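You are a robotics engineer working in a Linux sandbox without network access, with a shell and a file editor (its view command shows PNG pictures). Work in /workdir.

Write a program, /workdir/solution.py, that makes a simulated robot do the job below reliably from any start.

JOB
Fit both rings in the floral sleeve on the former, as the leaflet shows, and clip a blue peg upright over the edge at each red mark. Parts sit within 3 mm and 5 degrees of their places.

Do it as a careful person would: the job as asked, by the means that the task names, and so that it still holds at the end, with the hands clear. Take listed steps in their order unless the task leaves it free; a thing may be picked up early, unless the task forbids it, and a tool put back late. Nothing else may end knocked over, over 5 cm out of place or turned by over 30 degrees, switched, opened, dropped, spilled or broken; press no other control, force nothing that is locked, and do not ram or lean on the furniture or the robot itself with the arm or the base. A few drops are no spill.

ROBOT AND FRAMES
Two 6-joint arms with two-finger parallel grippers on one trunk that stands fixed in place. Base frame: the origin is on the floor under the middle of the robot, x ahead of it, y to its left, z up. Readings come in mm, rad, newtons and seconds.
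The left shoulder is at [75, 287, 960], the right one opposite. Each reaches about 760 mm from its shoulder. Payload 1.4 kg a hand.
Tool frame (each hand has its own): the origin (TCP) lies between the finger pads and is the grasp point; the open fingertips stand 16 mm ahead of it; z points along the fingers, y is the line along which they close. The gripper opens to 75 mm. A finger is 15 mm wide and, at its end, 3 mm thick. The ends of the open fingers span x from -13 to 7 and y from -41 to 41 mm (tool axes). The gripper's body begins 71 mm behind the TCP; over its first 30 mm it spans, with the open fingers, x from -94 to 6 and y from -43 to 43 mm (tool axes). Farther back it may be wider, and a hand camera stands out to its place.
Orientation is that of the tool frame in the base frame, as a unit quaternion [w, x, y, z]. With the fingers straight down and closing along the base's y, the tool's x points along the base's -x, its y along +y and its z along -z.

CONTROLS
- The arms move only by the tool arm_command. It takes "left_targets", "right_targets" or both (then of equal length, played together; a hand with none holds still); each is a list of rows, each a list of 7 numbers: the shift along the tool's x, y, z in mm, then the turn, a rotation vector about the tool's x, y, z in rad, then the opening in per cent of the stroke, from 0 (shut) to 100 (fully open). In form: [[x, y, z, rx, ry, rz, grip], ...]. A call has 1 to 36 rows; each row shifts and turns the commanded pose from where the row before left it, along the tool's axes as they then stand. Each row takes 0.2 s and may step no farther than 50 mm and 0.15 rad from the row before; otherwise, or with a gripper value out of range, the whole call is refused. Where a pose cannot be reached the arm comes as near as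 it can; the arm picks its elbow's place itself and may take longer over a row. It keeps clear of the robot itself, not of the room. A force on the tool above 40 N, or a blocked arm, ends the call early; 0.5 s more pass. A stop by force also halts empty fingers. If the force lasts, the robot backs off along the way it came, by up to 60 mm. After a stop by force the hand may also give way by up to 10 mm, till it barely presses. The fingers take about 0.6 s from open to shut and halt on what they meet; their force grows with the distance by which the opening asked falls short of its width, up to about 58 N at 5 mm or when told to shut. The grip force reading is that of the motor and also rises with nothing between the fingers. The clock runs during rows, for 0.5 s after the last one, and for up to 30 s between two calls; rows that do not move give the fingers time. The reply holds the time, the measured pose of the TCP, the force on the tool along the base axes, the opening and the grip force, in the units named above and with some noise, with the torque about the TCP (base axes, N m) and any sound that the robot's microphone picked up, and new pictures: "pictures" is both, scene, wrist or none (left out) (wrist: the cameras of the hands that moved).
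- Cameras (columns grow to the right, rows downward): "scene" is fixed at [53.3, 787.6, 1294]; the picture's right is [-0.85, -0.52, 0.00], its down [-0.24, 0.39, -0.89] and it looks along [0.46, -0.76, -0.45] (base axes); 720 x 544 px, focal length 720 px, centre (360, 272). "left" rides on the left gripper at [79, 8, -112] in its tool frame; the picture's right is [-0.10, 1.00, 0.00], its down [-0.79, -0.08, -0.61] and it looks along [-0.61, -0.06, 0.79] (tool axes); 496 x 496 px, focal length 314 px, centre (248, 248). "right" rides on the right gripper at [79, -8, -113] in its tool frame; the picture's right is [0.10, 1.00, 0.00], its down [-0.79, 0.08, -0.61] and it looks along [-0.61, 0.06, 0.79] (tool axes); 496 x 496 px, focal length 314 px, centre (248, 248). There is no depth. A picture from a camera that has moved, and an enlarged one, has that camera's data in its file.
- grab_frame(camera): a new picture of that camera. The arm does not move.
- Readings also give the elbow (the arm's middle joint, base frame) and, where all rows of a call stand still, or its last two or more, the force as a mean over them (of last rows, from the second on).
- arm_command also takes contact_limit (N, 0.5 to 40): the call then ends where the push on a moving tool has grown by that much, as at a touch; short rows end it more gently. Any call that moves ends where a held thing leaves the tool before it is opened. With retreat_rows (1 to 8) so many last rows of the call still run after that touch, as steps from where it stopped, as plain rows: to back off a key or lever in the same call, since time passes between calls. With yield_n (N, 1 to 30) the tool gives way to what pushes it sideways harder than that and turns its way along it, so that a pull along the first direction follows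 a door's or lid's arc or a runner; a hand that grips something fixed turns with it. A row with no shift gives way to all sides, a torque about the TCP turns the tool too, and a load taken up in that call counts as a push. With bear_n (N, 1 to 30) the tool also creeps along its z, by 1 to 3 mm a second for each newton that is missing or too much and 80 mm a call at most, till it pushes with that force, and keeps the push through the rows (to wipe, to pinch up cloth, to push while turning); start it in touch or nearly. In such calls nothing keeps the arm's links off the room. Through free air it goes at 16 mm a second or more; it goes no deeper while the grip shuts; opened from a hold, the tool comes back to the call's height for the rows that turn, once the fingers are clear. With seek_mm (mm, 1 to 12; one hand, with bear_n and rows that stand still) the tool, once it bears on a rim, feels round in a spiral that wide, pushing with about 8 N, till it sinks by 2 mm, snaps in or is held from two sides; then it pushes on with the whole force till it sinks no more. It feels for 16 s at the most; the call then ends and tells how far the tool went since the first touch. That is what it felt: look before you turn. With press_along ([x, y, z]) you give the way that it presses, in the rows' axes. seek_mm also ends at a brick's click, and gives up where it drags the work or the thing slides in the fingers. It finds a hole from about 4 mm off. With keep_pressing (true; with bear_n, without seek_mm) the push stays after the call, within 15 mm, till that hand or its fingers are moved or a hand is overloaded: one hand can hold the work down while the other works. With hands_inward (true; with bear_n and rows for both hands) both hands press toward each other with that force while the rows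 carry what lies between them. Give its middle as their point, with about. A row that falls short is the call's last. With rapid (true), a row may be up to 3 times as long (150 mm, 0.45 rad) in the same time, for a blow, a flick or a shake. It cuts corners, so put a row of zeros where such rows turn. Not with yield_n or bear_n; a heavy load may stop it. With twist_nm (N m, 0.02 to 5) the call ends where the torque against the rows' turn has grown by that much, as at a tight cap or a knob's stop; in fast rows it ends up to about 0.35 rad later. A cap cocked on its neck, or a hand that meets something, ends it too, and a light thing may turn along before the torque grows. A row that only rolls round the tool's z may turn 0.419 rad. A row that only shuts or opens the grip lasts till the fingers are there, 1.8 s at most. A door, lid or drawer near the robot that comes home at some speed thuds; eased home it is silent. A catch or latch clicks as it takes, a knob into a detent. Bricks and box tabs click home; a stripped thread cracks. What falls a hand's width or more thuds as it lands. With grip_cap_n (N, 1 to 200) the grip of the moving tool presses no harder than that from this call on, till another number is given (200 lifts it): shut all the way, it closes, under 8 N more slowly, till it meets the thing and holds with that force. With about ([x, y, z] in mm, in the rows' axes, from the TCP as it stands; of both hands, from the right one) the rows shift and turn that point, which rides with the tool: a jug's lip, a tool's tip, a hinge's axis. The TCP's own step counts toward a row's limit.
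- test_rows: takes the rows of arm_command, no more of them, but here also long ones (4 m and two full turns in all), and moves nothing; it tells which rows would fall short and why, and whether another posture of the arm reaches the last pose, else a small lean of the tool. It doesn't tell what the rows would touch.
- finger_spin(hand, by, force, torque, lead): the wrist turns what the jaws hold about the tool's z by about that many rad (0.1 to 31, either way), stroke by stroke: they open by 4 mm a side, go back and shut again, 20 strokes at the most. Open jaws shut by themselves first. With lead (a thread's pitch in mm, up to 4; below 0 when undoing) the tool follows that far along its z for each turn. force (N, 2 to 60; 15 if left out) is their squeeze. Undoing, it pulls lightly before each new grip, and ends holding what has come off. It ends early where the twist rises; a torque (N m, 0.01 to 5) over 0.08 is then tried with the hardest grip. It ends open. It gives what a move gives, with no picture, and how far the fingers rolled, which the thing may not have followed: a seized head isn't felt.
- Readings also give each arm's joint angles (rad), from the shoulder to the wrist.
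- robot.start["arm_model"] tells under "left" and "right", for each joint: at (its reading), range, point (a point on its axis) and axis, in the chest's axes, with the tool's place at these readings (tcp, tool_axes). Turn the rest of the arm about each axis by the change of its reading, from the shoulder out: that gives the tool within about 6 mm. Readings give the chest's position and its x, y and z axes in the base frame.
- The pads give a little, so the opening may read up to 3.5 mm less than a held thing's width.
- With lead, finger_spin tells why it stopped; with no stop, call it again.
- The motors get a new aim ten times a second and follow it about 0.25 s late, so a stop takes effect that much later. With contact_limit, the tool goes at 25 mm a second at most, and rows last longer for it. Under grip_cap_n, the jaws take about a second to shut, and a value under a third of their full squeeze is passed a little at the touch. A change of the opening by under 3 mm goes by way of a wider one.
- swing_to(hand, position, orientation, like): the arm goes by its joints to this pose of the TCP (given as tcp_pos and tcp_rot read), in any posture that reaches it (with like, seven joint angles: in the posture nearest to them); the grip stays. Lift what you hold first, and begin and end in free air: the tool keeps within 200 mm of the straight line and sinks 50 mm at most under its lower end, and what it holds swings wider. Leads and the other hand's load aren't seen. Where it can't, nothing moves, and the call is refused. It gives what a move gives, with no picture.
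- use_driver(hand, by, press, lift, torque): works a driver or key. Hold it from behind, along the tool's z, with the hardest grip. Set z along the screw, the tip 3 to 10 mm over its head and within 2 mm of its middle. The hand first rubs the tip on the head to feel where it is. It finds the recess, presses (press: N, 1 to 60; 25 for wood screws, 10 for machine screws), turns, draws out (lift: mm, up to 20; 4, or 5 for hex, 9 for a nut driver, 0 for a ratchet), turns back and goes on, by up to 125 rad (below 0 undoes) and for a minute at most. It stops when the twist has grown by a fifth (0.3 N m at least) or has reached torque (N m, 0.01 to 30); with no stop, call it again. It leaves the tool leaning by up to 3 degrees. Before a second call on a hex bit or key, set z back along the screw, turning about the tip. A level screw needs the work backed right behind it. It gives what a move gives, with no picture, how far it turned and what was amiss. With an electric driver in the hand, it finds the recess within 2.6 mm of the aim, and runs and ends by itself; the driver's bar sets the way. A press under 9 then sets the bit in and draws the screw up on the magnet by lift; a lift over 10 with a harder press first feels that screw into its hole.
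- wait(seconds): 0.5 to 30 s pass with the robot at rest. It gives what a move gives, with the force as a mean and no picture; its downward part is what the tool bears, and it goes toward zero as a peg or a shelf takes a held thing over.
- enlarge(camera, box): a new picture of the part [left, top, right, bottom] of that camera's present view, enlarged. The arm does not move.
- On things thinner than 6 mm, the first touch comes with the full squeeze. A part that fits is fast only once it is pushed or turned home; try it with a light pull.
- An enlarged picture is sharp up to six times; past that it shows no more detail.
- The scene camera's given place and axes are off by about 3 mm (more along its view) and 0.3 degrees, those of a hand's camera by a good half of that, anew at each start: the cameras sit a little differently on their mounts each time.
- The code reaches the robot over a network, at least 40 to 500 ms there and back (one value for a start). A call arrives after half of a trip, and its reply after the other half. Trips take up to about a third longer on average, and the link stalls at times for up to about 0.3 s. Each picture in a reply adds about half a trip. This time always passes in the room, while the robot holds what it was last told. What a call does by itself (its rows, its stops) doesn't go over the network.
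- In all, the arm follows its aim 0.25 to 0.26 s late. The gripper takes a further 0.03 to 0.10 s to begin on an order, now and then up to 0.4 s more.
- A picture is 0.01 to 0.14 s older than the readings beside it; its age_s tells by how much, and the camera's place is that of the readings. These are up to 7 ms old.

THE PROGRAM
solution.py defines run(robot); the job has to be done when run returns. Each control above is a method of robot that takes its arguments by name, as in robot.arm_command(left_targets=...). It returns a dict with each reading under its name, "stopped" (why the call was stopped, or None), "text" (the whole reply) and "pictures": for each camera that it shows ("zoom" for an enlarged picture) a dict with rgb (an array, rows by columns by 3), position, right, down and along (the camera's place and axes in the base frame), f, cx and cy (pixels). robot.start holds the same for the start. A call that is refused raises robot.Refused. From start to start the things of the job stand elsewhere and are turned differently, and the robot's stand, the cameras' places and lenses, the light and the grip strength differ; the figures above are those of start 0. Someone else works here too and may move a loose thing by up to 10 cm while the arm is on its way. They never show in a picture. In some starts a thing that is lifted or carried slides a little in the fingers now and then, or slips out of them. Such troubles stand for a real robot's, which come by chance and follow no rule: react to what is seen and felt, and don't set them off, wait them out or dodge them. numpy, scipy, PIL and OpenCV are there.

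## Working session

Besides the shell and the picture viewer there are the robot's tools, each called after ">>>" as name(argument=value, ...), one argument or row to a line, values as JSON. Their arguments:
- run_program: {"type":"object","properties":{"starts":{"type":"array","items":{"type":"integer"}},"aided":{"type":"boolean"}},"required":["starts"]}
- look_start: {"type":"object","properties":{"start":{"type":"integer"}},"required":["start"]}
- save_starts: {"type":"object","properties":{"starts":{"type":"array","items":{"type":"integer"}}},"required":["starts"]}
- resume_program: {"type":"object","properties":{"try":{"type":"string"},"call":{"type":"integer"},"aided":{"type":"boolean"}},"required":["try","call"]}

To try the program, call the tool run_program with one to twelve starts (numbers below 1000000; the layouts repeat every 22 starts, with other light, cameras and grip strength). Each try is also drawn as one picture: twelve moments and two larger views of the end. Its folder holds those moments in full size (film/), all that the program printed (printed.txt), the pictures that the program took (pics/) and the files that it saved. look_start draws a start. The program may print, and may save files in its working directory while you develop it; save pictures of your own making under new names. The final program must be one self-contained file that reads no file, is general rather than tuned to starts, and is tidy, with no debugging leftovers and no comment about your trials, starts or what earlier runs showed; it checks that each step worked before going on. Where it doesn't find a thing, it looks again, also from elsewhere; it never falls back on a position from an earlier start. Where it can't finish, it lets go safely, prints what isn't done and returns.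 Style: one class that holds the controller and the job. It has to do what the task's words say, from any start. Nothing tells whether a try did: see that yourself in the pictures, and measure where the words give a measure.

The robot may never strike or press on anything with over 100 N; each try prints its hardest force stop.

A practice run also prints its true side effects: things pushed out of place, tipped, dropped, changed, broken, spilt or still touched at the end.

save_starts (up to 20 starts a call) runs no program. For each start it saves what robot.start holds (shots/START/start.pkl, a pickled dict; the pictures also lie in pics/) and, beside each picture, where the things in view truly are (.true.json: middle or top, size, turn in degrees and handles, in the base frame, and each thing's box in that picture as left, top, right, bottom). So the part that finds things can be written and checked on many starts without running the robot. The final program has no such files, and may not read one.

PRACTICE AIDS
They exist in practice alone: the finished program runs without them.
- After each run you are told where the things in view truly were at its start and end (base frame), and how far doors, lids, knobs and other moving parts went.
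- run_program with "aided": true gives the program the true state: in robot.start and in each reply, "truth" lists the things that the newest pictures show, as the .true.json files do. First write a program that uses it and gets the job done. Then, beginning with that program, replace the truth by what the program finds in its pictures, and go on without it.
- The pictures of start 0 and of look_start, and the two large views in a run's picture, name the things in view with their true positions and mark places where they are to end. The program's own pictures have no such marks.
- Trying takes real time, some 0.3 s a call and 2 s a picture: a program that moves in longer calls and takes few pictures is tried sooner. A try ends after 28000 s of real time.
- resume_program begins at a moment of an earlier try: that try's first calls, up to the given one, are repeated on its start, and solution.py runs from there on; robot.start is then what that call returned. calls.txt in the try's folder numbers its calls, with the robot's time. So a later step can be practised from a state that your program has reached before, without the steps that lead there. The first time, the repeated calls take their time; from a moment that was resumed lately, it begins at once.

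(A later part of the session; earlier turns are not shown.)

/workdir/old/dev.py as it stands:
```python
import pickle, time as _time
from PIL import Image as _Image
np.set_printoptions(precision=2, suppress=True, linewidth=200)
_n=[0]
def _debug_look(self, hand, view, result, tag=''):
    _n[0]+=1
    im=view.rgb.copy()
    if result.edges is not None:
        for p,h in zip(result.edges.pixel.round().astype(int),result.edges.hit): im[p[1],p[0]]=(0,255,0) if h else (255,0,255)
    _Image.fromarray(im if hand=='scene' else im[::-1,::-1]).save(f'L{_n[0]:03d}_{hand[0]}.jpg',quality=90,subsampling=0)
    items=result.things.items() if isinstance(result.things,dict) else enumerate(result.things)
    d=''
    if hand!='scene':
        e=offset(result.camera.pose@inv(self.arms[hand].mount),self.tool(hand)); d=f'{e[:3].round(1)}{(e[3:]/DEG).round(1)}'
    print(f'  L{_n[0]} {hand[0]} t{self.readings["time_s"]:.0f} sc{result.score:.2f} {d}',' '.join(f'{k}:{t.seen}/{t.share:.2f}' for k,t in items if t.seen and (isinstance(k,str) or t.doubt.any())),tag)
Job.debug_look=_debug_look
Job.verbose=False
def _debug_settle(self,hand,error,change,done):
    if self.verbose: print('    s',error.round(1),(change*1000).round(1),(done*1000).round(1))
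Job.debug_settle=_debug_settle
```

```bash
cd /workdir && cat core.py
```

```text
from kit import *

HANDS = ('left', 'right')
STROKE = 75.0
STILL = [0.0] * 6
FRICTION = np.array([3.4, 17, 8, 9.5, 5, 5.3]) * 1e-3    # how far each joint trails its command, rad
SOFT_STEP = np.array([2, 1.5, 6, 9, 2.5, 2]) * 1e-3      # a joint trails less in steps smaller than this, rad
PLAY = np.array([4, 1, 1, 1, 2, 2]) * 1e-3               # half the play between motor and link, rad
LOST = np.array([2.6, 0, 0, 0, 0, 0]) * 1e-3             # how much of that a link is first taken to lag by, rad
STIFFNESS = np.array([80, 80, 80, 10, 10, 10]) * 1e3     # of the joints, N mm a rad
RUN_UP = 0.016                                           # a turn in which the shoulder is sure to break loose, rad
BOARD_HEIGHT = 750.0                                     # a first guess at a table top; the pictures correct it
NAMES = {'plain': 'plain ring', 'sleeve': 'sleeve', 'spoked': 'spoked ring', 'post': 'post'}


class Trouble(Exception):
    """A step did not work."""


def other(hand):
    return HANDS[hand == 'left']


def found(item, share=0.7, count=25):
    return item.seen >= count and item.share >= share


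class Job:
    def __init__(self, robot):
        self.robot = robot
        self.readings = dict(robot.start)
        self.board = np.eye(4)
        self.world = {}
        self.racked, self.clipped, self.fitted = set(range(9)), {}, set()
        self.turning = 0                       # a turn of the former that has not been measured yet
        self.press_force = 17.0                # with which each hand presses the sleeve down, N
        self.rested = True                     # whether the readings are those of arms that have come to rest
        self.arms = {}
        for hand in HANDS:
            chain = calibrate_chain(make_chain(robot.start, hand))
            self.arms[hand] = Rec(chain=chain, q=chain.at, aim=chain.at, commanded=chain.tool, sag=np.zeros(6),
                                  play=np.zeros(6), travel=np.zeros(6), overshoot=1.0, grip=100.0,
                                  sightings=[], bodies={}, held=None, load=None, lens=make_view(robot.start['pictures'][hand]))
        self.note(robot.start)
        for arm in self.arms.values():
            arm.mount = inv(forward(arm.chain, arm.q)[0]) @ arm.lens.pose

    # ------------------------------------------------------------ readings and their errors

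    def note(self, reply):
        """Takes in a reply; the joint readings are sharpened with the tool's finer position."""
        self.readings.update(reply)
        for hand, arm in self.arms.items():
            q = np.array(self.readings[hand + '_joint angles'])[JOINTS]
            w, x, y, z = self.readings[hand + '_tcp_rot']
            read = pose(self.readings[hand + '_tcp_pos'], Rotation.from_quat([x, y, z, w]).as_matrix())
            tool, jacobian = forward(arm.chain, q)
            weight = 1 / spread(0.12, 0.05)
            a = jacobian * weight[:, None]
            q = q + np.linalg.solve(a.T @ a + np.eye(6) / 0.5e-3 ** 2, a.T @ (offset(read, tool) * weight))
            change = q - arm.q
            arm.play = np.clip(arm.play + change / PLAY, -1, 1)
            arm.travel = arm.travel + np.where(np.abs(change) > 0.8e-3, np.abs(change), 0)
            arm.q = q
        return reply

    def width(self, hand):
        return self.readings[hand + '_grip_width']

    def posture(self, hand, q, play=None):
        """The tool's pose as read (board frame), and the terms in which the reading's error is modelled."""
        arm = self.arms[hand]
        play = arm.play if play is None else play
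        tool, jacobian = forward(arm.chain, q - LOST * play)
        base = carry(tool[:3, 3] - arm.chain.points[0])
        own = np.kron(np.eye(2), tool[:3, :3])
        load = (carry(tool[:3, :3] @ [-44, 0, -120]) @ jacobian)[2] / 500
        terms = np.c_[jacobian * 2.5 * DEG, base * spread(15, 2), own * spread(3, 1), jacobian * load * DEG,
                      jacobian * (q - arm.chain.at) * 0.7 * DEG, jacobian * (PLAY - LOST) * play]
        to_board = np.kron(np.eye(2), self.board[:3, :3].T)
        return Rec(q=q, pose=inv(self.board) @ tool, terms=to_board @ terms, jacobian=to_board @ jacobian,
                   travel=arm.travel + np.abs(q - arm.q))

    @staticmethod
    def stacked(postures):
        return Rec(**{key: np.array([vars(p)[key] for p in postures]) for key in ('q', 'terms', 'jacobian', 'travel')})

    @staticmethod
    def kinship(a, b):
        """Covariance of the reading errors between two stacks of postures."""
        near = np.exp(-0.5 * ((a.q[:, None] - b.q) ** 2).sum(2) / 0.6 ** 2)
        recent = np.exp(-np.abs(a.travel[:, None] - b.travel) / 0.02) * (0.3 * PLAY) ** 2
        out = (a.jacobian[:, None] * recent[:, :, None]) @ b.jacobian.transpose(0, 2, 1)
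        out = (out + near[:, :, None, None] * doubt(1.5, 0.3)).transpose(0, 2, 1, 3).reshape(6 * len(a.q), -1)
        return out + a.terms.reshape(len(out), -1) @ b.terms.reshape(6 * len(b.q), -1).T

    def learn(self, hand, tool, point, unsure, beyond=np.zeros(6)):
        """Adds a sighting of where the tool truly is; its covariance and a further step are given about that point.

        Earlier sightings from nearby that it plainly contradicts are dropped.
        """
        arm = self.arms[hand]
        here = self.posture(hand, arm.q)
        lever = carry(tool[:3, 3] - point)
        here.error, here.doubt = offset(tool, here.pose) + lever @ beyond, lever @ unsure @ lever.T + doubt(0.1, 0.03)
        surprise = here.error - offset(self.tool(hand), here.pose)
        if surprise @ np.linalg.solve(self.tool_doubt(hand, tool[:3, 3]) + here.doubt, surprise) > 60:
            self.debug('SURPRISE', hand, surprise[:3], surprise[3:] / DEG)
            arm.sightings = [s for s in arm.sightings if np.linalg.norm(s.q - arm.q) > 0.4]
        if len(arm.sightings) >= 40:
            qs = np.array([s.q for s in arm.sightings] + [arm.q])
            gaps = np.linalg.norm(qs[:, None] - qs, axis=2) + np.tril(np.full((len(qs),) * 2, 99.0))
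            del arm.sightings[gaps.min(1)[:-4].argmin()]
        arm.sightings.append(here)
        arm.stack = self.stacked(arm.sightings)
        arm.precision = np.linalg.inv(self.kinship(arm.stack, arm.stack) + block_diag(*[s.doubt for s in arm.sightings]))
        arm.weights = arm.precision @ np.concatenate([s.error for s in arm.sightings])

    def truly(self, hand, here):
        arm = self.arms[hand]
        return nudge(here.pose, self.kinship(self.stacked([here]), arm.stack) @ arm.weights) if arm.sightings else here.pose

    def tool(self, hand):
        """The tool's true pose in the board's frame."""
        return self.truly(hand, self.posture(hand, self.arms[hand].q))

    def tool_doubt(self, hand, point):
        """The covariance of the tool's pose, about that point."""
        arm = self.arms[hand]
        here = self.posture(hand, arm.q)
        unsure = self.kinship(self.stacked([here]), self.stacked([here]))
        if arm.sightings:
            link = self.kinship(self.stacked([here]), arm.stack)
            unsure = unsure - link @ arm.precision @ link.T
        lever = carry(point - self.truly(hand, here)[:3, 3])
        return lever @ unsure @ lever.T

    def solve(self, hand, goal, rounds=2):
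        """Joint readings at which the tool truly stands at the goal, with the reach and joint room to spare."""
        chain = self.arms[hand].chain
        read = goal
        for _ in range(rounds):
            here = self.posture(hand, inverse(chain, self.board @ read)[0], np.zeros(6))
            read = goal @ inv(self.truly(hand, here)) @ here.pose
        return inverse(chain, self.board @ read)

    # ------------------------------------------------------------ planning

    def shoulder(self, hand):
        return apply(inv(self.board), self.arms[hand].chain.points[0])

    def reach(self, hand, *goals):
        """The reach that the arm has to spare at the hardest of the goals; a near joint limit counts too."""
        return min(min(spare, 200 * room) for _, spare, room in (self.solve(hand, goal, 1) for goal in goals))

    def best_tilt(self, hand, goals, low, high):
        """The tilt (from low to high degrees) that suits the goals which a function of it gives, with its cost."""
        options = []
        for tilt in np.arange(low, high + 0.1, 2.0):
            spare = self.reach(hand, *goals(tilt * DEG))
            cost = tilt + 2 * max(tilt - 62, 0) + 2 * max(26 - spare, 0) + 1000 * (spare < 6)
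            options.append(Rec(tilt=tilt * DEG, cost=cost))
            if spare > 26:
                break
        return min(options, key=lambda option: option.cost)

    def lifted(self, hand, goal, height):
        """The goal raised by that height; drawn in and turned to point away from the shoulder if the arm needs it."""
        back = unit((self.shoulder(hand) - goal[:3, 3]) * [1, 1, 0])
        swing = np.clip(wrap(bearing(-back) + np.pi / 2 - bearing(goal[:3, 1])), *np.array([-0.4, 0.4]) * height * DEG)
        options = []
        for ease in np.linspace(0, 1, 9):
            option = pose(goal[:3, 3] + height * (Z + ease * back), turn(Z * ease * swing) @ goal[:3, :3])
            options.append((self.reach(hand, option), option))
            if options[-1][0] > 18:
                break
        return max(options, key=lambda option: option[0])[1]

    def leaned(self, hand, goal, pivot, spare=20.0):
        """The goal, with the fingers tipped up about the pivot till the arm has that reach to spare.

        An arm that is nearly stretched out sways for seconds after a move.
        """
        options = []
        for extra in np.arange(0, 20, 1.0) * DEG:
            option = about(pivot, -goal[:3, 1] * extra) @ goal
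            options.append((self.reach(hand, option), option))
            if options[-1][0] > spare:
                break
        return max(options, key=lambda option: option[0])[1]

    def clearance(self, hand, tool, width, *touched):
        """How near the hand and its load come there to the table and to what they are not meant to touch."""
        arm, width = self.arms[hand], round(width)
        if width not in arm.bodies:
            arm.bodies[width] = thing(hand_body(width, arm.mount), np.eye(4))
        riding = [moved(item, tool @ item.pose) for item in (arm.bodies[width], arm.load) if item]
        return min([apply(a.pose, a.cloud)[:, 2].min() + 12 for a in riding]
                   + [gap(a, b) for a in riding for name, b in self.world.items() if name not in touched])

    def vantage(self, hand, target, aside=0.0, distance=330.0, dip=40 * DEG):
        """A pose from which the hand's camera sees the target below its fingers, as near to that as the arm allows."""
        for ease, stretch in product(np.linspace(0, 1, 11), (80, -100)):
            heading, slope = bearing(target - self.shoulder(hand)) + aside * (1 - ease / 2), dip * (1 - ease / 2)
            axes = tool_axes(heading, 70 * DEG - slope)
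            eye = target + (distance + stretch * ease) * (np.sin(slope) * Z - np.cos(slope) * spoke(heading))
            goal = pose(eye - axes @ self.arms[hand].mount[:3, 3], axes)
            if self.reach(hand, goal) > 20:
                return goal
        raise Trouble('there is no place to look from')

    # ------------------------------------------------------------ moving

    def send(self, **rows):
        """Plays the rows given for one hand, or for both at once."""
        for first in range(0, max(map(len, rows.values())), 36):
            reply = self.note(self.robot.arm_command(**{hand + '_targets': rows[hand][first:first + 36] for hand in rows}))
            self.rested = False
            self.debug_send(rows)
            if reply['stopped']:
                self.debug('STOP', reply['text'])
                for hand in rows:
                    arm = self.arms[hand]
                    arm.commanded, arm.aim = forward(arm.chain, arm.q)[0], arm.q
                    self.swing(hand, arm.q)
                raise Trouble(f'an arm was stopped: {reply["stopped"]}')

    def rows_to(self, hand, aims):
        """The rows that command these joint angles in turn, one or more for each."""
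        arm = self.arms[hand]
        aims, rows = list(aims), []
        while aims:
            step = inv(arm.commanded) @ forward(arm.chain, aims[0])[0]
            shift, spin = step[:3, 3].round(1), rotvec(step[:3, :3]).round(3)    # the robot rounds finer rows
            if np.linalg.norm(shift) > 49 or np.linalg.norm(spin) > 0.148:
                aims.insert(0, (arm.aim + aims[0]) / 2)
            else:
                rows.append([*shift.tolist(), *spin.tolist(), arm.grip])
                arm.commanded, arm.aim = arm.commanded @ pose(shift, turn(spin)), aims.pop(0)
        return rows

    def play(self, hand, aims, shut=False, pause=0, opening=None):
        """Commands these joint angles in turn.

        In the same call the fingers may shut first, and open so wide after a pause of so many rows.
        """
        arm = self.arms[hand]
        if shut:
            arm.grip = 0
        rows = [STILL + [0]] * shut + self.rows_to(hand, aims) + [STILL + [arm.grip]] * pause
        if opening is not None:
            rows.append(STILL + [100 * opening / STROKE])
        self.send(**{hand: rows})
        arm.grip = rows[-1][-1]

    def swing(self, hand, q):
        """Goes to these joint angles by swing_to, which also fixes what the arm is commanded to."""
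        arm = self.arms[hand]
        goal = forward(arm.chain, q)[0]
        x, y, z, w = Rotation.from_matrix(goal[:3, :3]).as_quat()
        self.note(self.robot.swing_to(hand=hand, position=goal[:3, 3].tolist(), orientation=[w, x, y, z],
                                      like=np.insert(q, 2, 0.0).tolist()))
        arm.commanded, arm.aim, self.rested = goal, q, False

    def follow(self, hand, way_points, pace, **fingers):
        """Runs through joint way points, leading each joint by its friction; pace is mm a row."""
        arm = self.arms[hand]
        self.debug_go(hand, way_points)
        last, steps = arm.q, []
        for q in way_points:
            count = int(np.linalg.norm((forward(arm.chain, q)[1] @ (q - last))[:3]) / pace * 0.9) + 1
            steps += list(np.linspace(last, q, count + 1)[1:])
            last = q
        lead = arm.sag + FRICTION * np.tanh(np.diff([arm.q] + steps, axis=0) / SOFT_STEP)
        self.play(hand, np.clip(steps + lead, *arm.chain.limits.T), **fingers)

    def straight(self, hand, last, *goals):
        """Joint way points along straight lines from a pose through the goals."""
        way_points = []
        for goal in goals:
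            step = offset(goal, last)
            count = int(max(np.linalg.norm(step[:3]) / 42, np.linalg.norm(step[3:]) / 0.125)) + 1
            way_points += [self.solve(hand, nudge(last, step * (k + 1) / count))[0] for k in range(count)]
            last = goal
        return way_points

    def go(self, hand, *goals, pace=42.0, **fingers):
        """Moves along straight lines through the goals."""
        self.follow(hand, self.straight(hand, self.tool(hand), *goals), pace, **fingers)

    def travel(self, hand, goal):
        """Goes up, across and down to the goal, so high that the hand and its load clear everything."""
        start, width = self.tool(hand), self.arms[hand].grip * STROKE / 100
        for height in np.arange(min(start[2, 3], goal[2, 3]), 460, 20):
            up, down = (self.lifted(hand, end, max(height - end[2, 3], 0)) for end in (start, goal))
            step = offset(down, up)
            count = int(np.linalg.norm(step[:3]) / 30 + np.linalg.norm(step[3:]) / 0.3) + 2
            across = np.linspace(self.solve(hand, up)[0], self.solve(hand, down)[0], count)
            if all(self.clearance(hand, self.truly(hand, self.posture(hand, q)), width) > 15 for q in across):
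                way_points = self.straight(hand, start, up) + list(across[1:]) + self.straight(hand, down, goal)
                return self.follow(hand, way_points, 45.0)
        raise Trouble('there is no free way')

    def rise(self, hand, height, pace=12.0, **fingers):
        """Moves straight up or down with the three joints that work in the arm's upright plane."""
        arm = self.arms[hand]
        tool = self.tool(hand)
        goal = raised(tool, height)
        if height > 0:
            goal = self.leaned(hand, goal, apply(goal, CORNER), min(self.reach(hand, tool) - 1, 12))
        steps = np.linspace(0, offset(goal, tool), int(abs(height) / pace) + 2)
        qs = np.array([self.solve(hand, nudge(tool, step))[0] for step in steps])
        self.follow(hand, arm.q + (qs[1:] - qs[0]) * [0, 1, 1, 1, 0, 0], pace, **fingers)

    def hover(self, hand, goal, height):
        """The pose at that height over the goal from which the tool sinks onto it with its shoulder running."""
        above = raised(goal, height)
        outward = unit((goal[:3, 3] - self.shoulder(hand)) * [1, 1, 0])
        low, high, farther = (self.solve(hand, place, 1)[0][1] for place in (goal, above, pose(outward) @ above))
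        return pose(outward * np.clip((low + RUN_UP - high) / (farther - high), -3, 3)) @ above

    def sink(self, hand, goal, point):
        """Lowers a point of the tool from its hover to its goal in one move, and returns how far off it ends.

        A joint that sticks spoils the height, so the shoulder is always made to run too.
        """
        arm = self.arms[hand]
        q, play = arm.q - [0, RUN_UP, 0, 0, 0, 0], np.r_[arm.play[0], -1, 1, -1, arm.play[4:]]
        aim, weight = raised(goal, arm.overshoot), 1 / spread([1, 1, 0.1], 1)
        for _ in range(3):
            here = self.posture(hand, q, play)
            tool = self.truly(hand, here)
            rates = (carry(tool[:3, :3] @ point) @ here.jacobian)[:, 2:4] * weight[:, None]
            q[2:4] += np.linalg.lstsq(rates, offset(aim @ pose(point), tool @ pose(point)) * weight, rcond=None)[0]
        arm.sag[1:4] = 0
        self.follow(hand, [q], pace=4.5, pause=2)
        self.debug_sunk(hand, goal, point)
        error = apply(self.tool(hand), point) - apply(goal, point)
        arm.overshoot = np.clip(arm.overshoot - 0.35 * np.clip(error[2], -3, 3), -3, 4)
        return error

    def settle(self, hand, goal, within, point=(0, 0, 0), axes=np.eye(3), tries=5):
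        """Brings a point of the tool to its goal by small moves; within is a spread along the axes.

        The shoulder's lift is the roughest joint, so it is left still where the others can do the work.
        Returns whether the point has come near its goal.
        """
        arm = self.arms[hand]
        scale, sag = np.kron(np.eye(2), axes.T) / within[:, None], arm.sag

        def error_after(change):
            tool = self.truly(hand, self.posture(hand, arm.q + change, np.clip(arm.play + change / PLAY, -1, 1)))
            return scale @ offset(goal @ pose(point), tool @ pose(point))

        for attempt in range(tries + 1):
            change = np.zeros(6)
            error = error_after(change)
            if np.abs(error).max() < 1 or attempt == tries:
                self.debug_settled(hand, attempt, error * within)
                near = np.abs(error).max() < 1.5
                arm.sag = arm.sag if near else sag
                return near
            rates = scale @ carry(self.tool(hand)[:3, :3] @ point) @ self.posture(hand, arm.q).jacobian
            options = []
            for lift in (0, 1):
                a = rates * [1, lift, 1, 1, 1, 1]
                gain = np.linalg.solve(a.T @ a + np.eye(6) / 0.1 ** 2, a.T)
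                options.append((((error - a @ gain @ error) ** 2).sum() + 0.3 * ((a[:, 1] * 3e-3) ** 2).sum(), gain))
            gain = min(options, key=lambda option: option[0])[1]
            for _ in range(6):
                change = change + 0.8 * gain @ error_after(change)
            aim = arm.q + change
            self.follow(hand, [aim], pace=8.0)
            arm.sag = np.clip(arm.sag + 0.3 * np.clip(aim - arm.q, -0.01, 0.01), -0.03, 0.03)
            self.debug_settle(hand, error, change, change + arm.q - aim)

    def set_grip(self, hand, width):
        arm = self.arms[hand]
        arm.grip = 100 * width / STROKE
        self.send(**{hand: [STILL + [arm.grip]]})

    # ------------------------------------------------------------ looking

    def snap(self, hand, point=None, size=None):
        """A new picture of that hand's camera; with a point, enlarged to show that size around it."""
        if not self.rested:
            self.note(self.robot.wait(seconds=0.5))
            self.rested = True
        if point is None:
            return make_view(self.note(self.robot.grab_frame(camera=hand))['pictures'][hand])
        arm = self.arms[hand]
        camera = self.tool(hand) @ arm.mount
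        half = np.clip(arm.lens.f * size / 2 / apply(inv(camera), point)[2], arm.lens.size.min() / 12, arm.lens.size.min() / 2)
        middle = np.clip(project(arm.lens, camera, point), half, arm.lens.size - half)
        box = [int(n) for n in np.r_[middle - half, middle + half]]
        return make_view(self.note(self.robot.enlarge(camera=hand, box=box))['pictures']['zoom'])

    def camera(self, hand):
        """That hand's camera as expected, with what rides in front of it."""
        arm = self.arms[hand]
        place = self.tool(hand) @ arm.mount
        screens = [thing(hand_solids(self.width(hand)), np.eye(4))] + [arm.load] * (arm.held is not None)
        return Rec(pose=place, doubt=self.tool_doubt(hand, place[:3, 3]) + doubt(0.5, 0.15),
                   screens=[reframed(s, inv(arm.mount)) for s in screens])

    def screen(self, hand):
        """What that hand hides from the other's camera."""
        return thing(hand_solids(self.width(hand) + 2), self.tool(hand))

    def carried(self, hand):
        """What that hand holds, in the board's frame."""
        return reframed(self.arms[hand].load, self.tool(hand))

    def match(self, hand, view, camera, things):
        """Fits the named things to a picture; the other things only hide."""
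        screens = [item for name, item in self.world.items() if name not in things]
        screens.append(self.screen(other(hand)))
        if self.arms[other(hand)].held is not None and 'load' not in things:
            screens.append(self.carried(other(hand)))
        result = fit(view, camera, list(things.values()), screens)
        result.things = dict(zip(things, result.things))
        return result

    def look(self, hand, point=None, size=None, view=None):
        """Takes a picture and learns from it where the hands, the things and what is held truly are."""
        arm = self.arms[hand]
        view, expected, result = view or self.snap(hand, point, size), self.camera(hand), None
        for stray, slack in ((1, 1), (9, 50)):
            camera = moved(expected, expected.pose, expected.doubt * stray)
            things = {name: moved(item, item.pose, item.doubt + item.slack * slack) for name, item in self.world.items()}
            trial = self.match(hand, view, camera, things)
            self.debug_look(hand, view, trial)
            if result is None or trial.score > result.score + 0.08:
                result, prior = trial, camera
                self.debug_wide(stray > 1)
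            if result.score > 0.6:
                break
        result.view, result.good = view, result.score > 0.42
        if result.good:
            self.learn(hand, result.camera.pose @ inv(arm.mount), result.camera.pose[:3, 3], *evidence(prior, result.camera))
        for name, item in result.things.items():
            if result.good and found(item, 0.55):
                self.world[name] = item
            else:
                self.world[name].seen, self.world[name].share = item.seen, item.share * result.good
        result.camera.doubt = np.zeros((6, 6))
        result.camera.screens = result.camera.screens[:1]
        for holder in HANDS:
            if self.arms[holder].held is not None and (result.good or holder == hand):
                self.track(holder, hand, result)
        return result

    def track(self, holder, hand, result):
        """Finds what a hand holds in a picture, and shares out the news between the hand's pose and its hold."""
        arm = self.arms[holder]
        load = self.carried(holder)
        place, stray = self.tool(hand) @ arm.mount, 0
        if holder != hand:
            place, stray = result.camera.pose, self.tool_doubt(holder, load.pose[:3, 3]) + doubt(0.2, 0.1)
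        # A thing's size in the picture tells little of how far off it is.
        sight = np.r_[load.pose[:3, 3] - place[:3, 3], 0, 0, 0] * 0.4 / load.radius
        camera, seen = moved(result.camera, place, np.outer(sight, sight)), None
        slid = reframed(moved(arm.load, arm.load.pose, arm.load.slide), self.tool(holder)).doubt
        for slack in (load.slack, load.slack + slid):
            expected = moved(load, load.pose, load.doubt + slack + stray)
            trial = self.match(hand, result.view, camera, {'load': expected})
            if seen is None or trial.score > best.score + 0.08 and trial.things['load'].share > 0.75:
                self.debug_slid(seen is not None)
                best, seen, prior = trial, trial.things['load'], expected
            if seen.share > 0.7:
                break
        self.debug_look(hand, result.view, best, load)
        if found(seen, 0.55, 15):
            if holder != hand:
                hold, (unsure, beyond) = prior.doubt - stray, evidence(prior, seen)
                self.learn(holder, seen.pose @ inv(arm.load.pose), seen.pose[:3, 3], unsure + hold, beyond)
                gain = hold @ np.linalg.inv(prior.doubt)
                seen.doubt = hold - gain @ (prior.doubt - seen.doubt) @ gain.T
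            arm.load = reframed(seen, inv(self.tool(holder)))
        arm.load.seen, arm.load.share = seen.seen, seen.share

    def calibrate_camera(self, hand, view):
        """Finds where the camera sits on its mount from the open fingers in its picture."""
        arm = self.arms[hand]
        camera = Rec(pose=arm.mount, doubt=doubt(2.5, 0), screens=[])
        result = fit(view, camera, [thing(finger_contours(self.width(hand)), np.eye(4))])
        self.debug('mount', hand, result.camera.pose[:3, 3], arm.mount[:3, 3], result.score)
        if found(result.things[0]):
            arm.mount = result.camera.pose
        return found(result.things[0])
```

```bash
cd /workdir && cat kit.py; cat toy/sd.py; cat mf.py; cat m2.py
```

```text
from arm import *
from itertools import product

# ---------------------------------------------------------------- the kit
# The board's frame lies on its top face, in the middle of the former's nest. Lengths are in mm.

RING = 71.5                      # radius of both rings, to the middle of the wire
SLEEVE, SLEEVE_HEIGHT = 75.0, 110.0
LEDGE, STEP_TOP, POST_TOP = 22.0, 30.0, 135.2
RIM = LEDGE + SLEEVE_HEIGHT
HUB, HUB_TOP = 20.0, 12.5
MARKS = (20 + 40 * np.arange(9)) * DEG
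PLAIN_REST, SLEEVE_REST, SPOKED_REST = np.array([[-105, 345, 15.5], [0, 190, 0], [-5, -240, 15.5]])
PEG_SLOTS = [np.array([-175.2, -136.0 - 31 * k, 57.0]) for k in range(9)]
PEG_JAW, PEG_HANDLE = 40.0, 33.0               # from the pivot to either end
PEG_ON_RAIL, PEG_CLIPPED, PEG_OPEN = np.array([9.7, 11, 14.7]) * DEG    # angles between its halves
PEG_TOP = np.array([-8.3, 0, 32.4])            # the end of a clipped peg's inner handle, which stands over the wire
PEG_RISE = 25.0                                # from the clipped edge up to the pivot
PEG_CREEP = 0.25                               # how far a peg rides up while one more is fitted
RAIL_END = -400.0                              # the last place for a peg along the rail
POST_WIDTH = 17.5
SEAT = 130.4                                   # height of the spoked ring's wire in the notches
HOME = {'plain': LEDGE + 1.5, 'sleeve': LEDGE, 'spoked': SEAT}    # heights at which the parts lie on the former
CORNER = np.array([6.5, 0, 16.0])              # the lowest point of leaning fingers, in the tool's frame
DRAWN_BACK = pose(-Z * 65)                     # a step back along the fingers that takes them clear of the shade


def board_solids():
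    solids = [block([-55, 0, -6], [320, 860, 12], pitch=10), block([-177.3, -260, 16], [4.2, 300, 32], pitch=8)]
    solids += [block([94, 0, 3], [10, 39.6, 6], pose(yaw=k * np.pi / 2)) for k in range(4)]
    for side in (-1, 1):
        solids += [block([x, y + 35 * side, 6.8], [159.6, 7.8, 13.6], pitch=6) for x, y, _ in (PLAIN_REST, SPOKED_REST)]
        solids.append(block([-177.8, -260 + 154 * side, 20], [19.6, 7.6, 40], pitch=3))
    return solids


def former_solids():
    solids = [drum(0, LEDGE - 1.2, 87.9), drum(LEDGE, STEP_TOP, 69, 66.2)]
    for k in range(3):
        place = pose(yaw=k * 120 * DEG)
        solids.append(block([42, 0, 76.5], [9.4, POST_WIDTH, 93], place))
        for side in (-1, 1):
            horn = [(0, 123), (0, 128), (7.1, POST_TOP), (8.75, POST_TOP), (8.75, 123)]
            solids.append(hull(apply(place, [[x, side * y, z] for y, z in horn for x in (37.3, 46.7)]), pitch=3))
    return solids


def ring_solids(spoked):
    """A ring about the middle of its wire; the spoked one has a hub and red marks."""
    angles = np.arange(0, 360, 2.5) * DEG
    if not spoked:
        return [wire(RING * spoke(angles), spoke(angles + np.pi / 2))]
    angles = angles[np.abs(wrap(angles - MARKS[0], 40 * DEG)) > 5.5 * DEG]
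    solids = [wire(RING * spoke(angles), spoke(angles + np.pi / 2)), drum(-1.5, HUB_TOP, HUB, pitch=3)]
    for side in (-1, 1):
        solids.append(paint(RING * spoke(MARKS + side * 4.3 * DEG), side * spoke(MARKS + np.pi / 2)))
    radii = np.arange(23, 69, 3.0)[:, None]
    solids += [wire(radii * way, 0 * radii + way) for way in spoke(np.arange(3) * 120 * DEG)]
    return solids


def sleeve_solids():
    """The sleeve about the middle of its lower edge."""
    return [drum(0, SLEEVE_HEIGHT, SLEEVE - 0.2, hollow=True, pitch=3)]


def peg_solids(gape, place=np.eye(4)):
    """A peg about its pivot: z up along the line between its halves, x across them."""
    half = [(0.2, 5 - PEG_JAW), (3.1, 0.4 - PEG_JAW), (4.7, 0.4 - PEG_JAW), (6, 3 - PEG_JAW), (6, PEG_HANDLE),
            (4.2, PEG_HANDLE), (0.2, 0)]
    corners = np.array([[x, y, z] for x, z in half for y in (-4.5, 4.5)]) @ turn(Y * -gape / 2).T
    return [hull(apply(place, corners * [side, 1, 1]), BLUE, 4.0, creases=False, least=3) for side in (-1, 1)]


def racked_peg(slot):
    return pose(PEG_SLOTS[slot], turn(Y * PEG_ON_RAIL / 2))


def hand_body(width, mount):
    """The fingers, the gripper, the wrist and the camera on its stalk as solids, in the tool's frame."""
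    stalk = np.array([[-44, 0, -123], apply(mount, -12.5 * Z)])[:, None] + list(product((0,), (-6, 6), (-6, 6)))
    solids = [block((-44, 0, -79), (100, 86, 44), pitch=10), block((-44, 0, -170), (76, 76, 140), pitch=15),
              block(-12.5 * Z, (25, 25, 25), mount, pitch=8), hull(stalk.reshape(-1, 3), pitch=15)]
    tip = list(product((6.5, -10), (0, 4), (16,)))
    neck = list(product((6.5, -31), (0, 8), (-10,)))
    root = list(product((12, -66), (0, 22), (-58,))) + list(product((6,), (0, 22), (-71,)))
    for side in (-1, 1):
        for part in (tip + neck, neck + root):
            solids.append(hull((np.array(part) + Y * width / 2) * [1, side, 1], pitch=10))
    return solids


def hand_solids(width):
    """What a hand hides from a camera, in the tool's frame."""
    solids = [block([-42, 0, -82], [106, 130, 62], drawn=False), block([-44, 0, -200], [70, 70, 180], drawn=False)]
    tip = [(4.5, -1, 16.5), (-9, -1, 16.5), (4.5, 5.5, 16.5), (-9, 5.5, 16.5)]
    neck = [(6.5, -1, -10), (-31, -1, -10), (6.5, 8.5, -10), (-31, 8.5, -10)]
    root = [(13, -1, -58), (-66, -1, -58), (13, 23, -58), (-66, 23, -58)]
    for side in (-1, 1):
        for part in (tip + neck, neck + root):
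            solids.append(hull([[x, side * (width / 2 + y), z] for x, y, z in part], drawn=False))
    return solids


def finger_contours(width):
    """The fingers' outline as their own camera sees it, in the tool's frame."""
    pieces = [((-9.8, 0.6, 13.4), (-22.8, 0.85, -1.6), -Y), ((-22.8, 0.85, -1.6), (-45, 1.65, -31.8), -Y),
              ((3.2, 5.1, 13.4), (5.2, 7.1, -7.6), Y), ((6.2, 7.7, -13.6), (10.2, 17, -46.6), Y),
              ((3.2, -0.2, 14.9), (-8.8, 0.4, 14.9), Z - Y)]
    return [contour((a + Y * width / 2) * mirror, (b + Y * width / 2) * mirror, out * mirror, DARK)
            for a, b, out in pieces for mirror in ([1, 1, 1], [1, -1, 1])]


def pinch(point, heading, tilt):
    """The tool's pose with the fingers' lowest corner at the point."""
    return pose(point, tool_axes(heading, tilt)) @ pose(-CORNER)


def rim_pinch(radius, height, depth, heading, tilt):
    """A pinch across a round edge, that deep, with the edge's middle to the left of the fingers."""
    ahead = depth * (1 / np.tan(max(84 * DEG - tilt, 0.2)) - 1 / np.tan(max(tilt, 0.5))) / 2
    point = radius * spoke(heading - np.pi / 2) + ahead * spoke(heading) + Z * (height - depth)
    return pinch(point, heading, tilt)


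def laid_on(point, heading, tilt, beyond):
    """The tool's pose with the lower edge of the shut fingers on the point, and their tips so far beyond it."""
    return pinch(point, heading, tilt) @ pose(Z * beyond)


def peg_pinch(heading, tilt):
    """A pinch on a peg's handles, so high that the fingers pass over the next peg on the rail."""
    ahead = np.interp(tilt / DEG, (40, 66), (0, 4.5))
    return pinch(Z * np.clip(34.5 - 26.5 / np.tan(tilt), 19, 23) + ahead * spoke(heading), heading, tilt)


def post_pinch(angle, tilt):
    """A pinch on the sides of the post at that bearing, with the fingers clear of the spoked ring."""
    radius = 31 + 13 * np.cos(tilt)
    return pinch(radius * spoke(angle) + Z * (RIM - min(14, (68 - radius) / np.tan(tilt) - 5.5)), angle + np.pi, tilt)
from toy import *
from multiprocessing import Pool
mujoco.set_mju_user_warning(lambda s:None)
np.set_printoptions(precision=1,suppress=True,linewidth=200)
def one(a):
    seed,o=a; o=dict(o); n,speed,lift,bias,sig,press=o.pop('n',6),o.pop('speed',125),o.pop('lift',1.0),o.pop('bias',(0,0,0)),o.pop('sig',.7),o.pop('press',None)
    rng=np.random.default_rng(seed); m=model(n,rng,err=rng.normal(0,sig,3)+bias,**o); d=mujoco.MjData(m)
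    marks=o.get('order',[4,5,6,7,8,0,1,2,3])[:n]
    for k in marks: d.joint(f'j{k}').qpos=(15 if k==marks[-1] else 11.5)*D
    for s in(1,-1): d.joint(f'f{s}').qpos=.0033
    d.qpos[2]+=lift/1e3; d.ctrl[:]=.0028
    z=lambda:np.array([d.body(b).xpos[2]*1e3 for b in ['sleeve']+[f'p{k}' for k in marks]])
    ang=lambda:np.array([d.joint(f'j{k}').qpos[0]/D for k in marks])
    dt=m.opt.timestep; damp=m.dof_damping.copy()
    for k in marks: m.dof_damping[m.joint(f'j{k}').dofadr]=0.02
    m.opt.timestep=dt/4; mujoco.mj_step(m,d,int(.06/m.opt.timestep)); m.opt.timestep=dt; m.dof_damping[:]=damp
    mujoco.mj_step(m,d,int(.1/dt)); za=z(); mujoco.mj_step(m,d,int(.1/dt)); z0=z(); t0=d.time; a0=ang()
    rel=lambda:np.array([(d.body(f'p{k}').xpos-d.body('sleeve').xpos)@d.body('sleeve').xmat.reshape(3,3)[:,2]*1e3 for k in marks]); r0=rel()
    early=z0[0]-77-lift>.7 or t0<.25
    for i in range(int((4/speed+.6)/dt)):
        d.ctrl[:]=min((6+i*dt*speed),28)/2e3; mujoco.mj_step(m,d)
        if d.time<t0: return early,20,0,r0*0,a0*0
        if i*dt>4/speed+.06 and max(abs(d.joint(f'j{k}').qvel[0]) for k in marks)<.3: break
    return early,(z()-z0)[0],(z0-za)[0]*10,rel()-r0,ang()-a0
if __name__=='__main__':
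    base=dict(solimp='0.99 0.999 0.001',arm=2e-6,damp=1e-3,mesh=False,th=1); base.update(eval(sys.argv[3]) if len(sys.argv)>3 else {})
    with Pool(2) as p:
        for o in eval(sys.argv[1]):
            t=time.time(); R_=p.map(one,[(s,{**base,**o}) for s in range(int(sys.argv[2]))]); r=[x for x in R_ if not x[0]]
            J=np.array([x[1] for x in r])
            print(o,'early',len(R_)-len(r),'jumps',(J>1).sum(),'/',len(r),np.sort(J)[-5:],'creep %.3f'%np.median([x[2] for x in r]),'dang',np.median([x[4] for x in r],0),f'{time.time()-t:.0f}s',flush=True)
            if len(sys.argv)>4:
                for x in r:
                    if x[1]>1: print('   %.1f'%x[1],x[3])
def run(robot):
    j=begin(robot)
    key=int(np.asarray(robot.start['pictures']['left']['rgb']).astype(int).sum())
    depth=[-2.5]
    place=Job.peg_place
    def peg_place(self,mark,lean=PEG_CLIPPED/2):
        p=place(self,mark,lean); p[2,3]=RIM+PEG_RISE+depth[0]; return p
    Job.peg_place=peg_place
    grip=Job.check_grip
    def check_grip(self,hand,name,a,b):
        grip(self,hand,name,a,b)
        if name=='post' and len(self.clipped)==4 and key%4==0: self.debug('HOLDING'); self.note(self.robot.wait(seconds=10))
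    Job.check_grip=check_grip
    for step in j.steps():
        j.debug_step(step); j.attempt(*step)
        if len(j.clipped)==6: break
    if _tl[1]>832: return
    hand,mark='right',0; arm=j.arms[hand]; peg=j.clipped[mark]
    tilt=j.peg_tilt(hand,yaw_of(j.peg_place(mark))).tilt
    j.lift_peg(hand,peg,peg_pinch(-np.pi/2,tilt),8); del j.clipped[mark]
    def true_z():
        t=[x for x in things(j) if x['name']=='blue peg']; p=apply(j.board,j.carried(hand).pose[:3,3])
        return min(t,key=lambda x:np.linalg.norm(x['centre']-p))['centre'][2]-905.5
    try:
        for k in range(26):
            depth[0]=-2.5 if k<13 else 1.5
            j.debug('##### EXP',k); z=_tl[1]
            if k%3==0: j.unsure_hold(hand,1.5,2); j.watch(hand,j.peg_place(mark)[:3,3]*[.5,.5,.9],200,own=False)
            j.seat_peg(hand,mark,False)
            z0=true_z(); est=j.carried(hand).pose[2,3]-RIM-PEG_RISE
            j.set_grip(hand,28); z1=true_z()
            j.debug('CYCLE',k,'est',est,'true',z0,z1,'sleeve',z-829,_tl[1]-829)
            if _tl[1]>z+2 or _tl[1]>835: break
            arm.load.pose=inv(j.tool(hand))@raised(j.carried(hand).pose,0.6*(z1+RIM+PEG_RISE-j.carried(hand).pose[2,3]))
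            j.rise(hand,8,shut=True)
            if j.width(hand)<3: break
    except Trouble as t: print(t)
def run(robot):
    begin(robot).run()
```

```bash
cd /workdir/toy && cat > m1.py <<'EOF'
from sd import *
o={'dt': 0.002, 'solref': 0.004, 'solimp': '0.99 0.999 0.001', 'arm': 5e-06, 'damp': 0.005, 'mu': 0.4, 'mus': 0.8, 'condim': 3, 'cone': 'elliptic', 'imp': 10, 'noslip': 0, 'mpeg': 0.004, 'msl': 0.03, 'hub': 0.005, 'mesh': True, 'th': 0.6, 'seg': 36, 'rseg': 18, 'torque': 0.08, 'ref': 40, 'iters': 100, 'n': 7, 'fl': 0}
if __name__=='__main__':
  with Pool(2) as p:
    for v in eval(sys.argv[1]):
        t=time.time(); r=p.map(one,[(s,{**o,**v}) for s in range(int(sys.argv[2]))])
        print(v,[('E' if x[0] else '')+'%.1f'%x[1] for x in r],'creep',np.median([x[2] for x in r]).round(2),'%.0fs'%(time.time()-t),flush=True)
EOF
timeout 200 python3 m1.py "[{'n':k} for k in (3,4,5,6,7,8,9)]" 12
```

```text
{'n': 3} ['0.0', '0.0', '-0.1', '0.0', '-0.0', '-0.0', '0.0', '0.3', '0.4', '-0.2', '0.1', '0.0'] creep -0.71 1s
{'n': 4} ['0.0', '0.8', '0.0', '0.3', '-0.0', '-0.3', '0.2', '0.2', '-0.0', '0.7', '0.0', '0.0'] creep 0.15 2s
{'n': 5} ['3.4', '2.3', '3.0', '0.2', '5.0', 'E5.7', '0.0', '7.0', '4.0', '5.8', '0.0', '-0.0'] creep 0.5 3s
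{'n': 6} ['0.5', 'E15.9', '5.8', '7.0', '12.0', 'E5.0', '4.9', 'E5.3', '9.6', 'E7.7', '10.4', '0.3'] creep 2.04 5s
{'n': 7} ['E9.0', '11.4', '15.4', '16.3', 'E14.1', 'E16.2', '11.5', 'E9.7', 'E15.0', 'E18.5', 'E7.4', 'E4.1'] creep 2.62 2s
{'n': 8} ['E14.5', 'E17.9', '14.5', 'E10.9', '13.5', 'E14.0', 'E10.2', 'E3.6', 'E17.5', 'E18.9', 'E12.2', 'E11.0'] creep 6.76 3s
{'n': 9} ['E12.4', 'E15.1', 'E16.0', 'E18.5', 'E16.8', 'E16.0', 'E12.6', 'E12.8', 'E14.6', 'E15.3', 'E15.3', 'E14.9'] creep 10.94 3s
```

```bash
cd /workdir && cat dev.py; grep -n "TROUBLE\|STEP\|fetch\|slide\|slid \|LOST\|SURPRISE" runs/046_start14/log.txt | head -60
```

```text
import pickle, base64, zlib, time as _time, traceback
from PIL import Image as _Image
np.set_printoptions(precision=2, suppress=True, linewidth=220)
_n=[0]; SAVE=False
_log=open('log.txt','w',buffering=1)
def _debug(self,*a):
    print(f'[{self.robot.count} t{self.readings.get("time_s",0):.0f}]',*[round(float(x),2) if isinstance(x,(float,np.floating)) else x for x in a],file=_log)
Job.debug=_debug
_last=[None,None]
def _debug_look(self, hand, view, result, load=None):
    if load is None or _last[0] is not view:
        _n[0]+=1; _last[0]=view; _last[1]=view.rgb.copy()
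    im=_last[1]
    if result.edges is not None:
        for p,h in zip(result.edges.pixel.round().astype(int).clip(0,np.array(im.shape[1::-1])-1),result.edges.hit): im[p[1],p[0]]=((0,255,0) if load is None else (255,255,0)) if h else (255,0,255)
    _Image.fromarray(im[::-1,::-1]).save(f'L{_n[0]:03d}_{hand[0]}.jpg',quality=90,subsampling=0)
    items=result.things.items() if isinstance(result.things,dict) else zip(self.world,result.things)
    e=offset(result.camera.pose@inv(self.arms[hand].mount),self.tool(hand)) if load is None else offset(result.things['load'].pose,load.pose)
    self.debug(f'  L{_n[0]}{hand[0]} sc{result.score:.2f} {e[:3].round(1)}{(e[3:]/DEG).round(1)}',' '.join(f'{k}:{t.seen}/{t.share:.2f}' for k,t in items if t.seen and (isinstance(k,str) or t.doubt.any())))
Job.debug_look=_debug_look
Job.verbose=False
def _debug_settle(self,hand,error,change,done):
    if self.verbose: self.debug('    s',error.round(1),(change*1000).round(1),(done*1000).round(1),'sag',(self.arms[hand].sag*1000).round(0))
Job.debug_settle=_debug_settle
Job.debug_settled=lambda self,hand,n,e: self.debug('   settled',n,e[:3].round(1),(e[3:]/DEG).round(1))
def skeleton(j,hand,q):
    ch=j.arms[hand].chain; m=np.eye(4); pts=[]
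    for p,ax,an in zip(ch.points,ch.axes,q-ch.at):
        pts.append(apply(m,p)); m=m@about(p,ax*an)
    T=j.truly(hand,j.posture(hand,q)); pts=apply(inv(j.board),pts)
    wrist=apply(T,ch.wrist)
    sp=[(p,45) for p in np.linspace(pts[2],pts[3],8)]+[(p,50) for p in np.linspace(pts[3],wrist,3)]+[(p,45) for p in np.linspace(wrist,apply(T,[-44,0,-110]),4)]
    sp+=[(apply(T,c),r) for c,r in (((-44,0,-86),62),((-22,0,-40),45),((0,0,0),24),((86,0,-122),22))]
    return np.array([np.r_[p,r] for p,r in sp])
def arm_gap(j,hand,q):
    a,b=skeleton(j,hand,q),skeleton(j,other(hand),j.arms[other(hand)].q)
    return (np.linalg.norm(a[:,None,:3]-b[:,:3],axis=2)-a[:,3:]-b[:,3]).min()
Job.checks=False
def _debug_go(self,hand,qs):
    if not self.checks or len(qs)<2: return
    ch=self.arms[hand].chain
    p=np.array([inverse(ch,forward(ch,q)[0])[1:] for q in qs]).min(0)
    who=' '.join(f.name for f in traceback.extract_stack()[-5:-2])
    if p[0]<3 or p[1]<0.02: self.debug('UNREACH',hand,p.round(2),who)
    if self.world and self.arms[hand].sightings:
        c=[self.clearance(hand,self.truly(hand,self.posture(hand,q)),max(self.width(hand),self.arms[hand].grip*0.75)) for q in qs]
        if min(c)<10: self.debug('NEAR',hand,np.round(c).astype(int).tolist(),who)
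        g=min(arm_gap(self,hand,q) for q in qs)
        if g<45: self.debug('ARMS',hand,round(g),who)
Job.debug_go=_debug_go
_sends=open('sends.txt','w',buffering=1)
def _debug_send(self,rows):
  for hand in rows:
    n=len(rows[hand]); a=self.arms[hand]; print(self.robot.count,int(hand=='right'),n,self.readings['time_s'],*a.aim.round(5),*a.q.round(5),*self.readings[hand+'_contact_force'],*self.readings[hand+'_ft_torque'],file=_sends)
Job.debug_send=_debug_send
class Counted:
    def __init__(s,robot,count=0): s._r=robot; s.count=count; s.start=robot.start; s.Refused=robot.Refused; s.truth={}
    def __getattr__(s,n):
        f=getattr(s._r,n)
        def g(*a,**k):
            s.count+=1
            return f(*a,**k)
        return g
def save(j,tag):
    d=dict(vars(j)); r=d.pop('robot'); d['readings']={k:v for k,v in d['readings'].items() if k not in('pictures','truth')}
    for a in j.arms.values(): a.lens=Rec(f=a.lens.f,centre=a.lens.centre,size=a.lens.size); a.bodies={}
    open(f'state_{r.count}_{tag}.pkl','wb').write(pickle.dumps((r.count,d))); j.debug('=== saved',tag)
def restore(robot,blob):
    count,d=pickle.loads(zlib.decompress(base64.b64decode(blob)))
    j=Job.__new__(Job); vars(j).update(d); j.robot=Counted(robot,count)
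    return j
def begin(robot):
    return restore(robot,STATE) if STATE else Job(Counted(robot))
Job.debug_slid=lambda self,yes: yes and self.debug('SLID')
def _debug_step(self,step):
    if SAVE and self.world and hasattr(self.robot,'_r'): save(self,f'before_{step[0].__name__}')
    self.debug('#####',step[0].__name__,*step[1:])
Job.debug_step=_debug_step
Job.debug_wide=lambda self,yes: yes and self.debug('WIDE')
def _truth(j,t):
    t=t.get('things',[]) if isinstance(t,dict) else t
    d={x['name']:x for x in t}
    if 'spoked ring' not in d or d['spoked ring']['centre'][2]<880: return
    c=np.array(d['spoked ring']['centre']); yaw=d['spoked ring']['yaw']
    f=yaw_of(j.world['spoked'].pose) if 'spoked' in j.world else 0
    pegs=sorted((int(round((wrap(bearing(np.array(x['centre'])-c)-f)/DEG-20)/40))%9,x['centre'][2]-905.5) for x in t if x['name']=='blue peg' and x['centre'][2]>880)
    line=f"TRUE sleeve {d.get('floral sleeve',{}).get('centre')} ring {c} "+' '.join(f'{k}:{z:+.1f}' for k,z in pegs)
    if line!=_tl[0]: j.debug(line)
    _tl[0]=line
    if 'floral sleeve' in d: _tl[1]=d['floral sleeve']['centre'][2]
_tl=['',829]
_note=Job.note
def _note2(self,reply):
    if 'heard' in reply: self.debug('HEARD',reply['heard'],' '.join(f.name for f in traceback.extract_stack()[-7:-2]))
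    if reply.get('truth') and self.world: _truth(self,reply['truth'])
    return _note(self,reply)
Job.note=_note2

def _debug_sunk(self,hand,goal,point):
    a=self.arms[hand]; T=self.tool(hand); e=offset(T@pose(point),goal@pose(point)); ax=tool_axes(bearing(goal[:3,1])-np.pi/2,0)
    self.debug('SUNK',hand,'ahead,side,up',np.array([-ax[:,0]@e[:3],ax[:,1]@e[:3],e[2]]).round(1),(ax.T@e[3:]/DEG).round(1),'spare',round(inverse(a.chain,forward(a.chain,a.q)[0])[1]),'trail',((a.aim-a.q)*1e3).round())
Job.debug_sunk=_debug_sunk

def things(j):
    t=j.readings.get('truth',[]); return t.get('things',[]) if isinstance(t,dict) else t
def levers(j):
    t=things(j); r=[x for x in t if x['name']=='spoked ring']
    if not r or r[0]['centre'][2]<880 or 'spoked' not in j.world: return {}
    c=np.array(r[0]['centre']); f=(r[0]['yaw']+90)*DEG
    return dict(sorted((int(round((wrap(bearing(np.array(x['pivot'])-c)-f)/DEG-20)/40))%9,x['now']) for x in t if x['name']=='blue peg lever' and x['pivot'][2]>880 and np.linalg.norm((x['pivot']-c)[:2])<90))
_lv=['']
_note3=Job.note
def _note4(self,reply):
    r=_note3(self,reply)
    if reply.get('truth') and self.world:
        line=' '.join(f'{k}:{a}' for k,a in levers(self).items() if a<14.6)
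        if line and line!=_lv[0]: self.debug('LEVERS',line,'|',' '.join(f.name for f in traceback.extract_stack()[-6:-2])); _lv[0]=line
    return r
Job.note=_note4
Job.debug_push=lambda s,m,w:None
def _debug_bear(self,places,forces):
    for h,p in places.items(): self.debug('bearing',h,max(forces),forces[-1],(apply(self.tool(h),CORNER)-apply(p,CORNER)).round(1),'F',self.readings[h+'_contact_force'])
Job.debug_bear=_debug_bear
_ps=Job.press_sleeve
def _press_sleeve(self): self.debug('##### press sleeve'); _ps(self)
Job.press_sleeve=_press_sleeve
def true_peg(j,mark):
    t=[x for x in things(j) if x['name']=='blue peg']; r=[x for x in things(j) if x['name'] in('spoked ring','floral sleeve')]
    if not t or not r: return np.nan
    p=j.world[j.clipped[mark]].pose[:2,3]+r[0]['centre'][:2]
    x=min(t,key=lambda x:np.linalg.norm(x['centre'][:2]-p))
    return x['centre'][2]-905.5 if np.linalg.norm(x['centre'][:2]-p)<20 else np.nan
129:[154 t166] fetch right 8 64.0 -80.0
174:[189 t218] fetch right 7 62.0 -80.0
205:[213 t249] fetch right 6 52.0 -80.0
259:[247 t293] fetch right 5 64.0 -80.0
263:[251 t300] TROUBLE a peg is not in its place
264:[253 t303] fetch right 5 64.0 -80.0
326:[293 t354] fetch right 4 62.0 -80.0
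329:[297 t362] TROUBLE a peg is not in its place
330:[299 t364] fetch right 4 62.0 -80.0
411:[346 t410] fetch right 3 52.0 -85.0
418:[353 t422] TROUBLE the fingers missed the peg
423:[356 t425] fetch right 3 52.0 -85.0
427:[360 t427] TROUBLE a peg is not in its place
429:[362 t430] fetch right 3 52.0 -85.0
433:[366 t432] TROUBLE a peg is not in its place
435:[368 t435] fetch right 3 52.0 -85.0
439:[372 t437] TROUBLE a peg is not in its place
```

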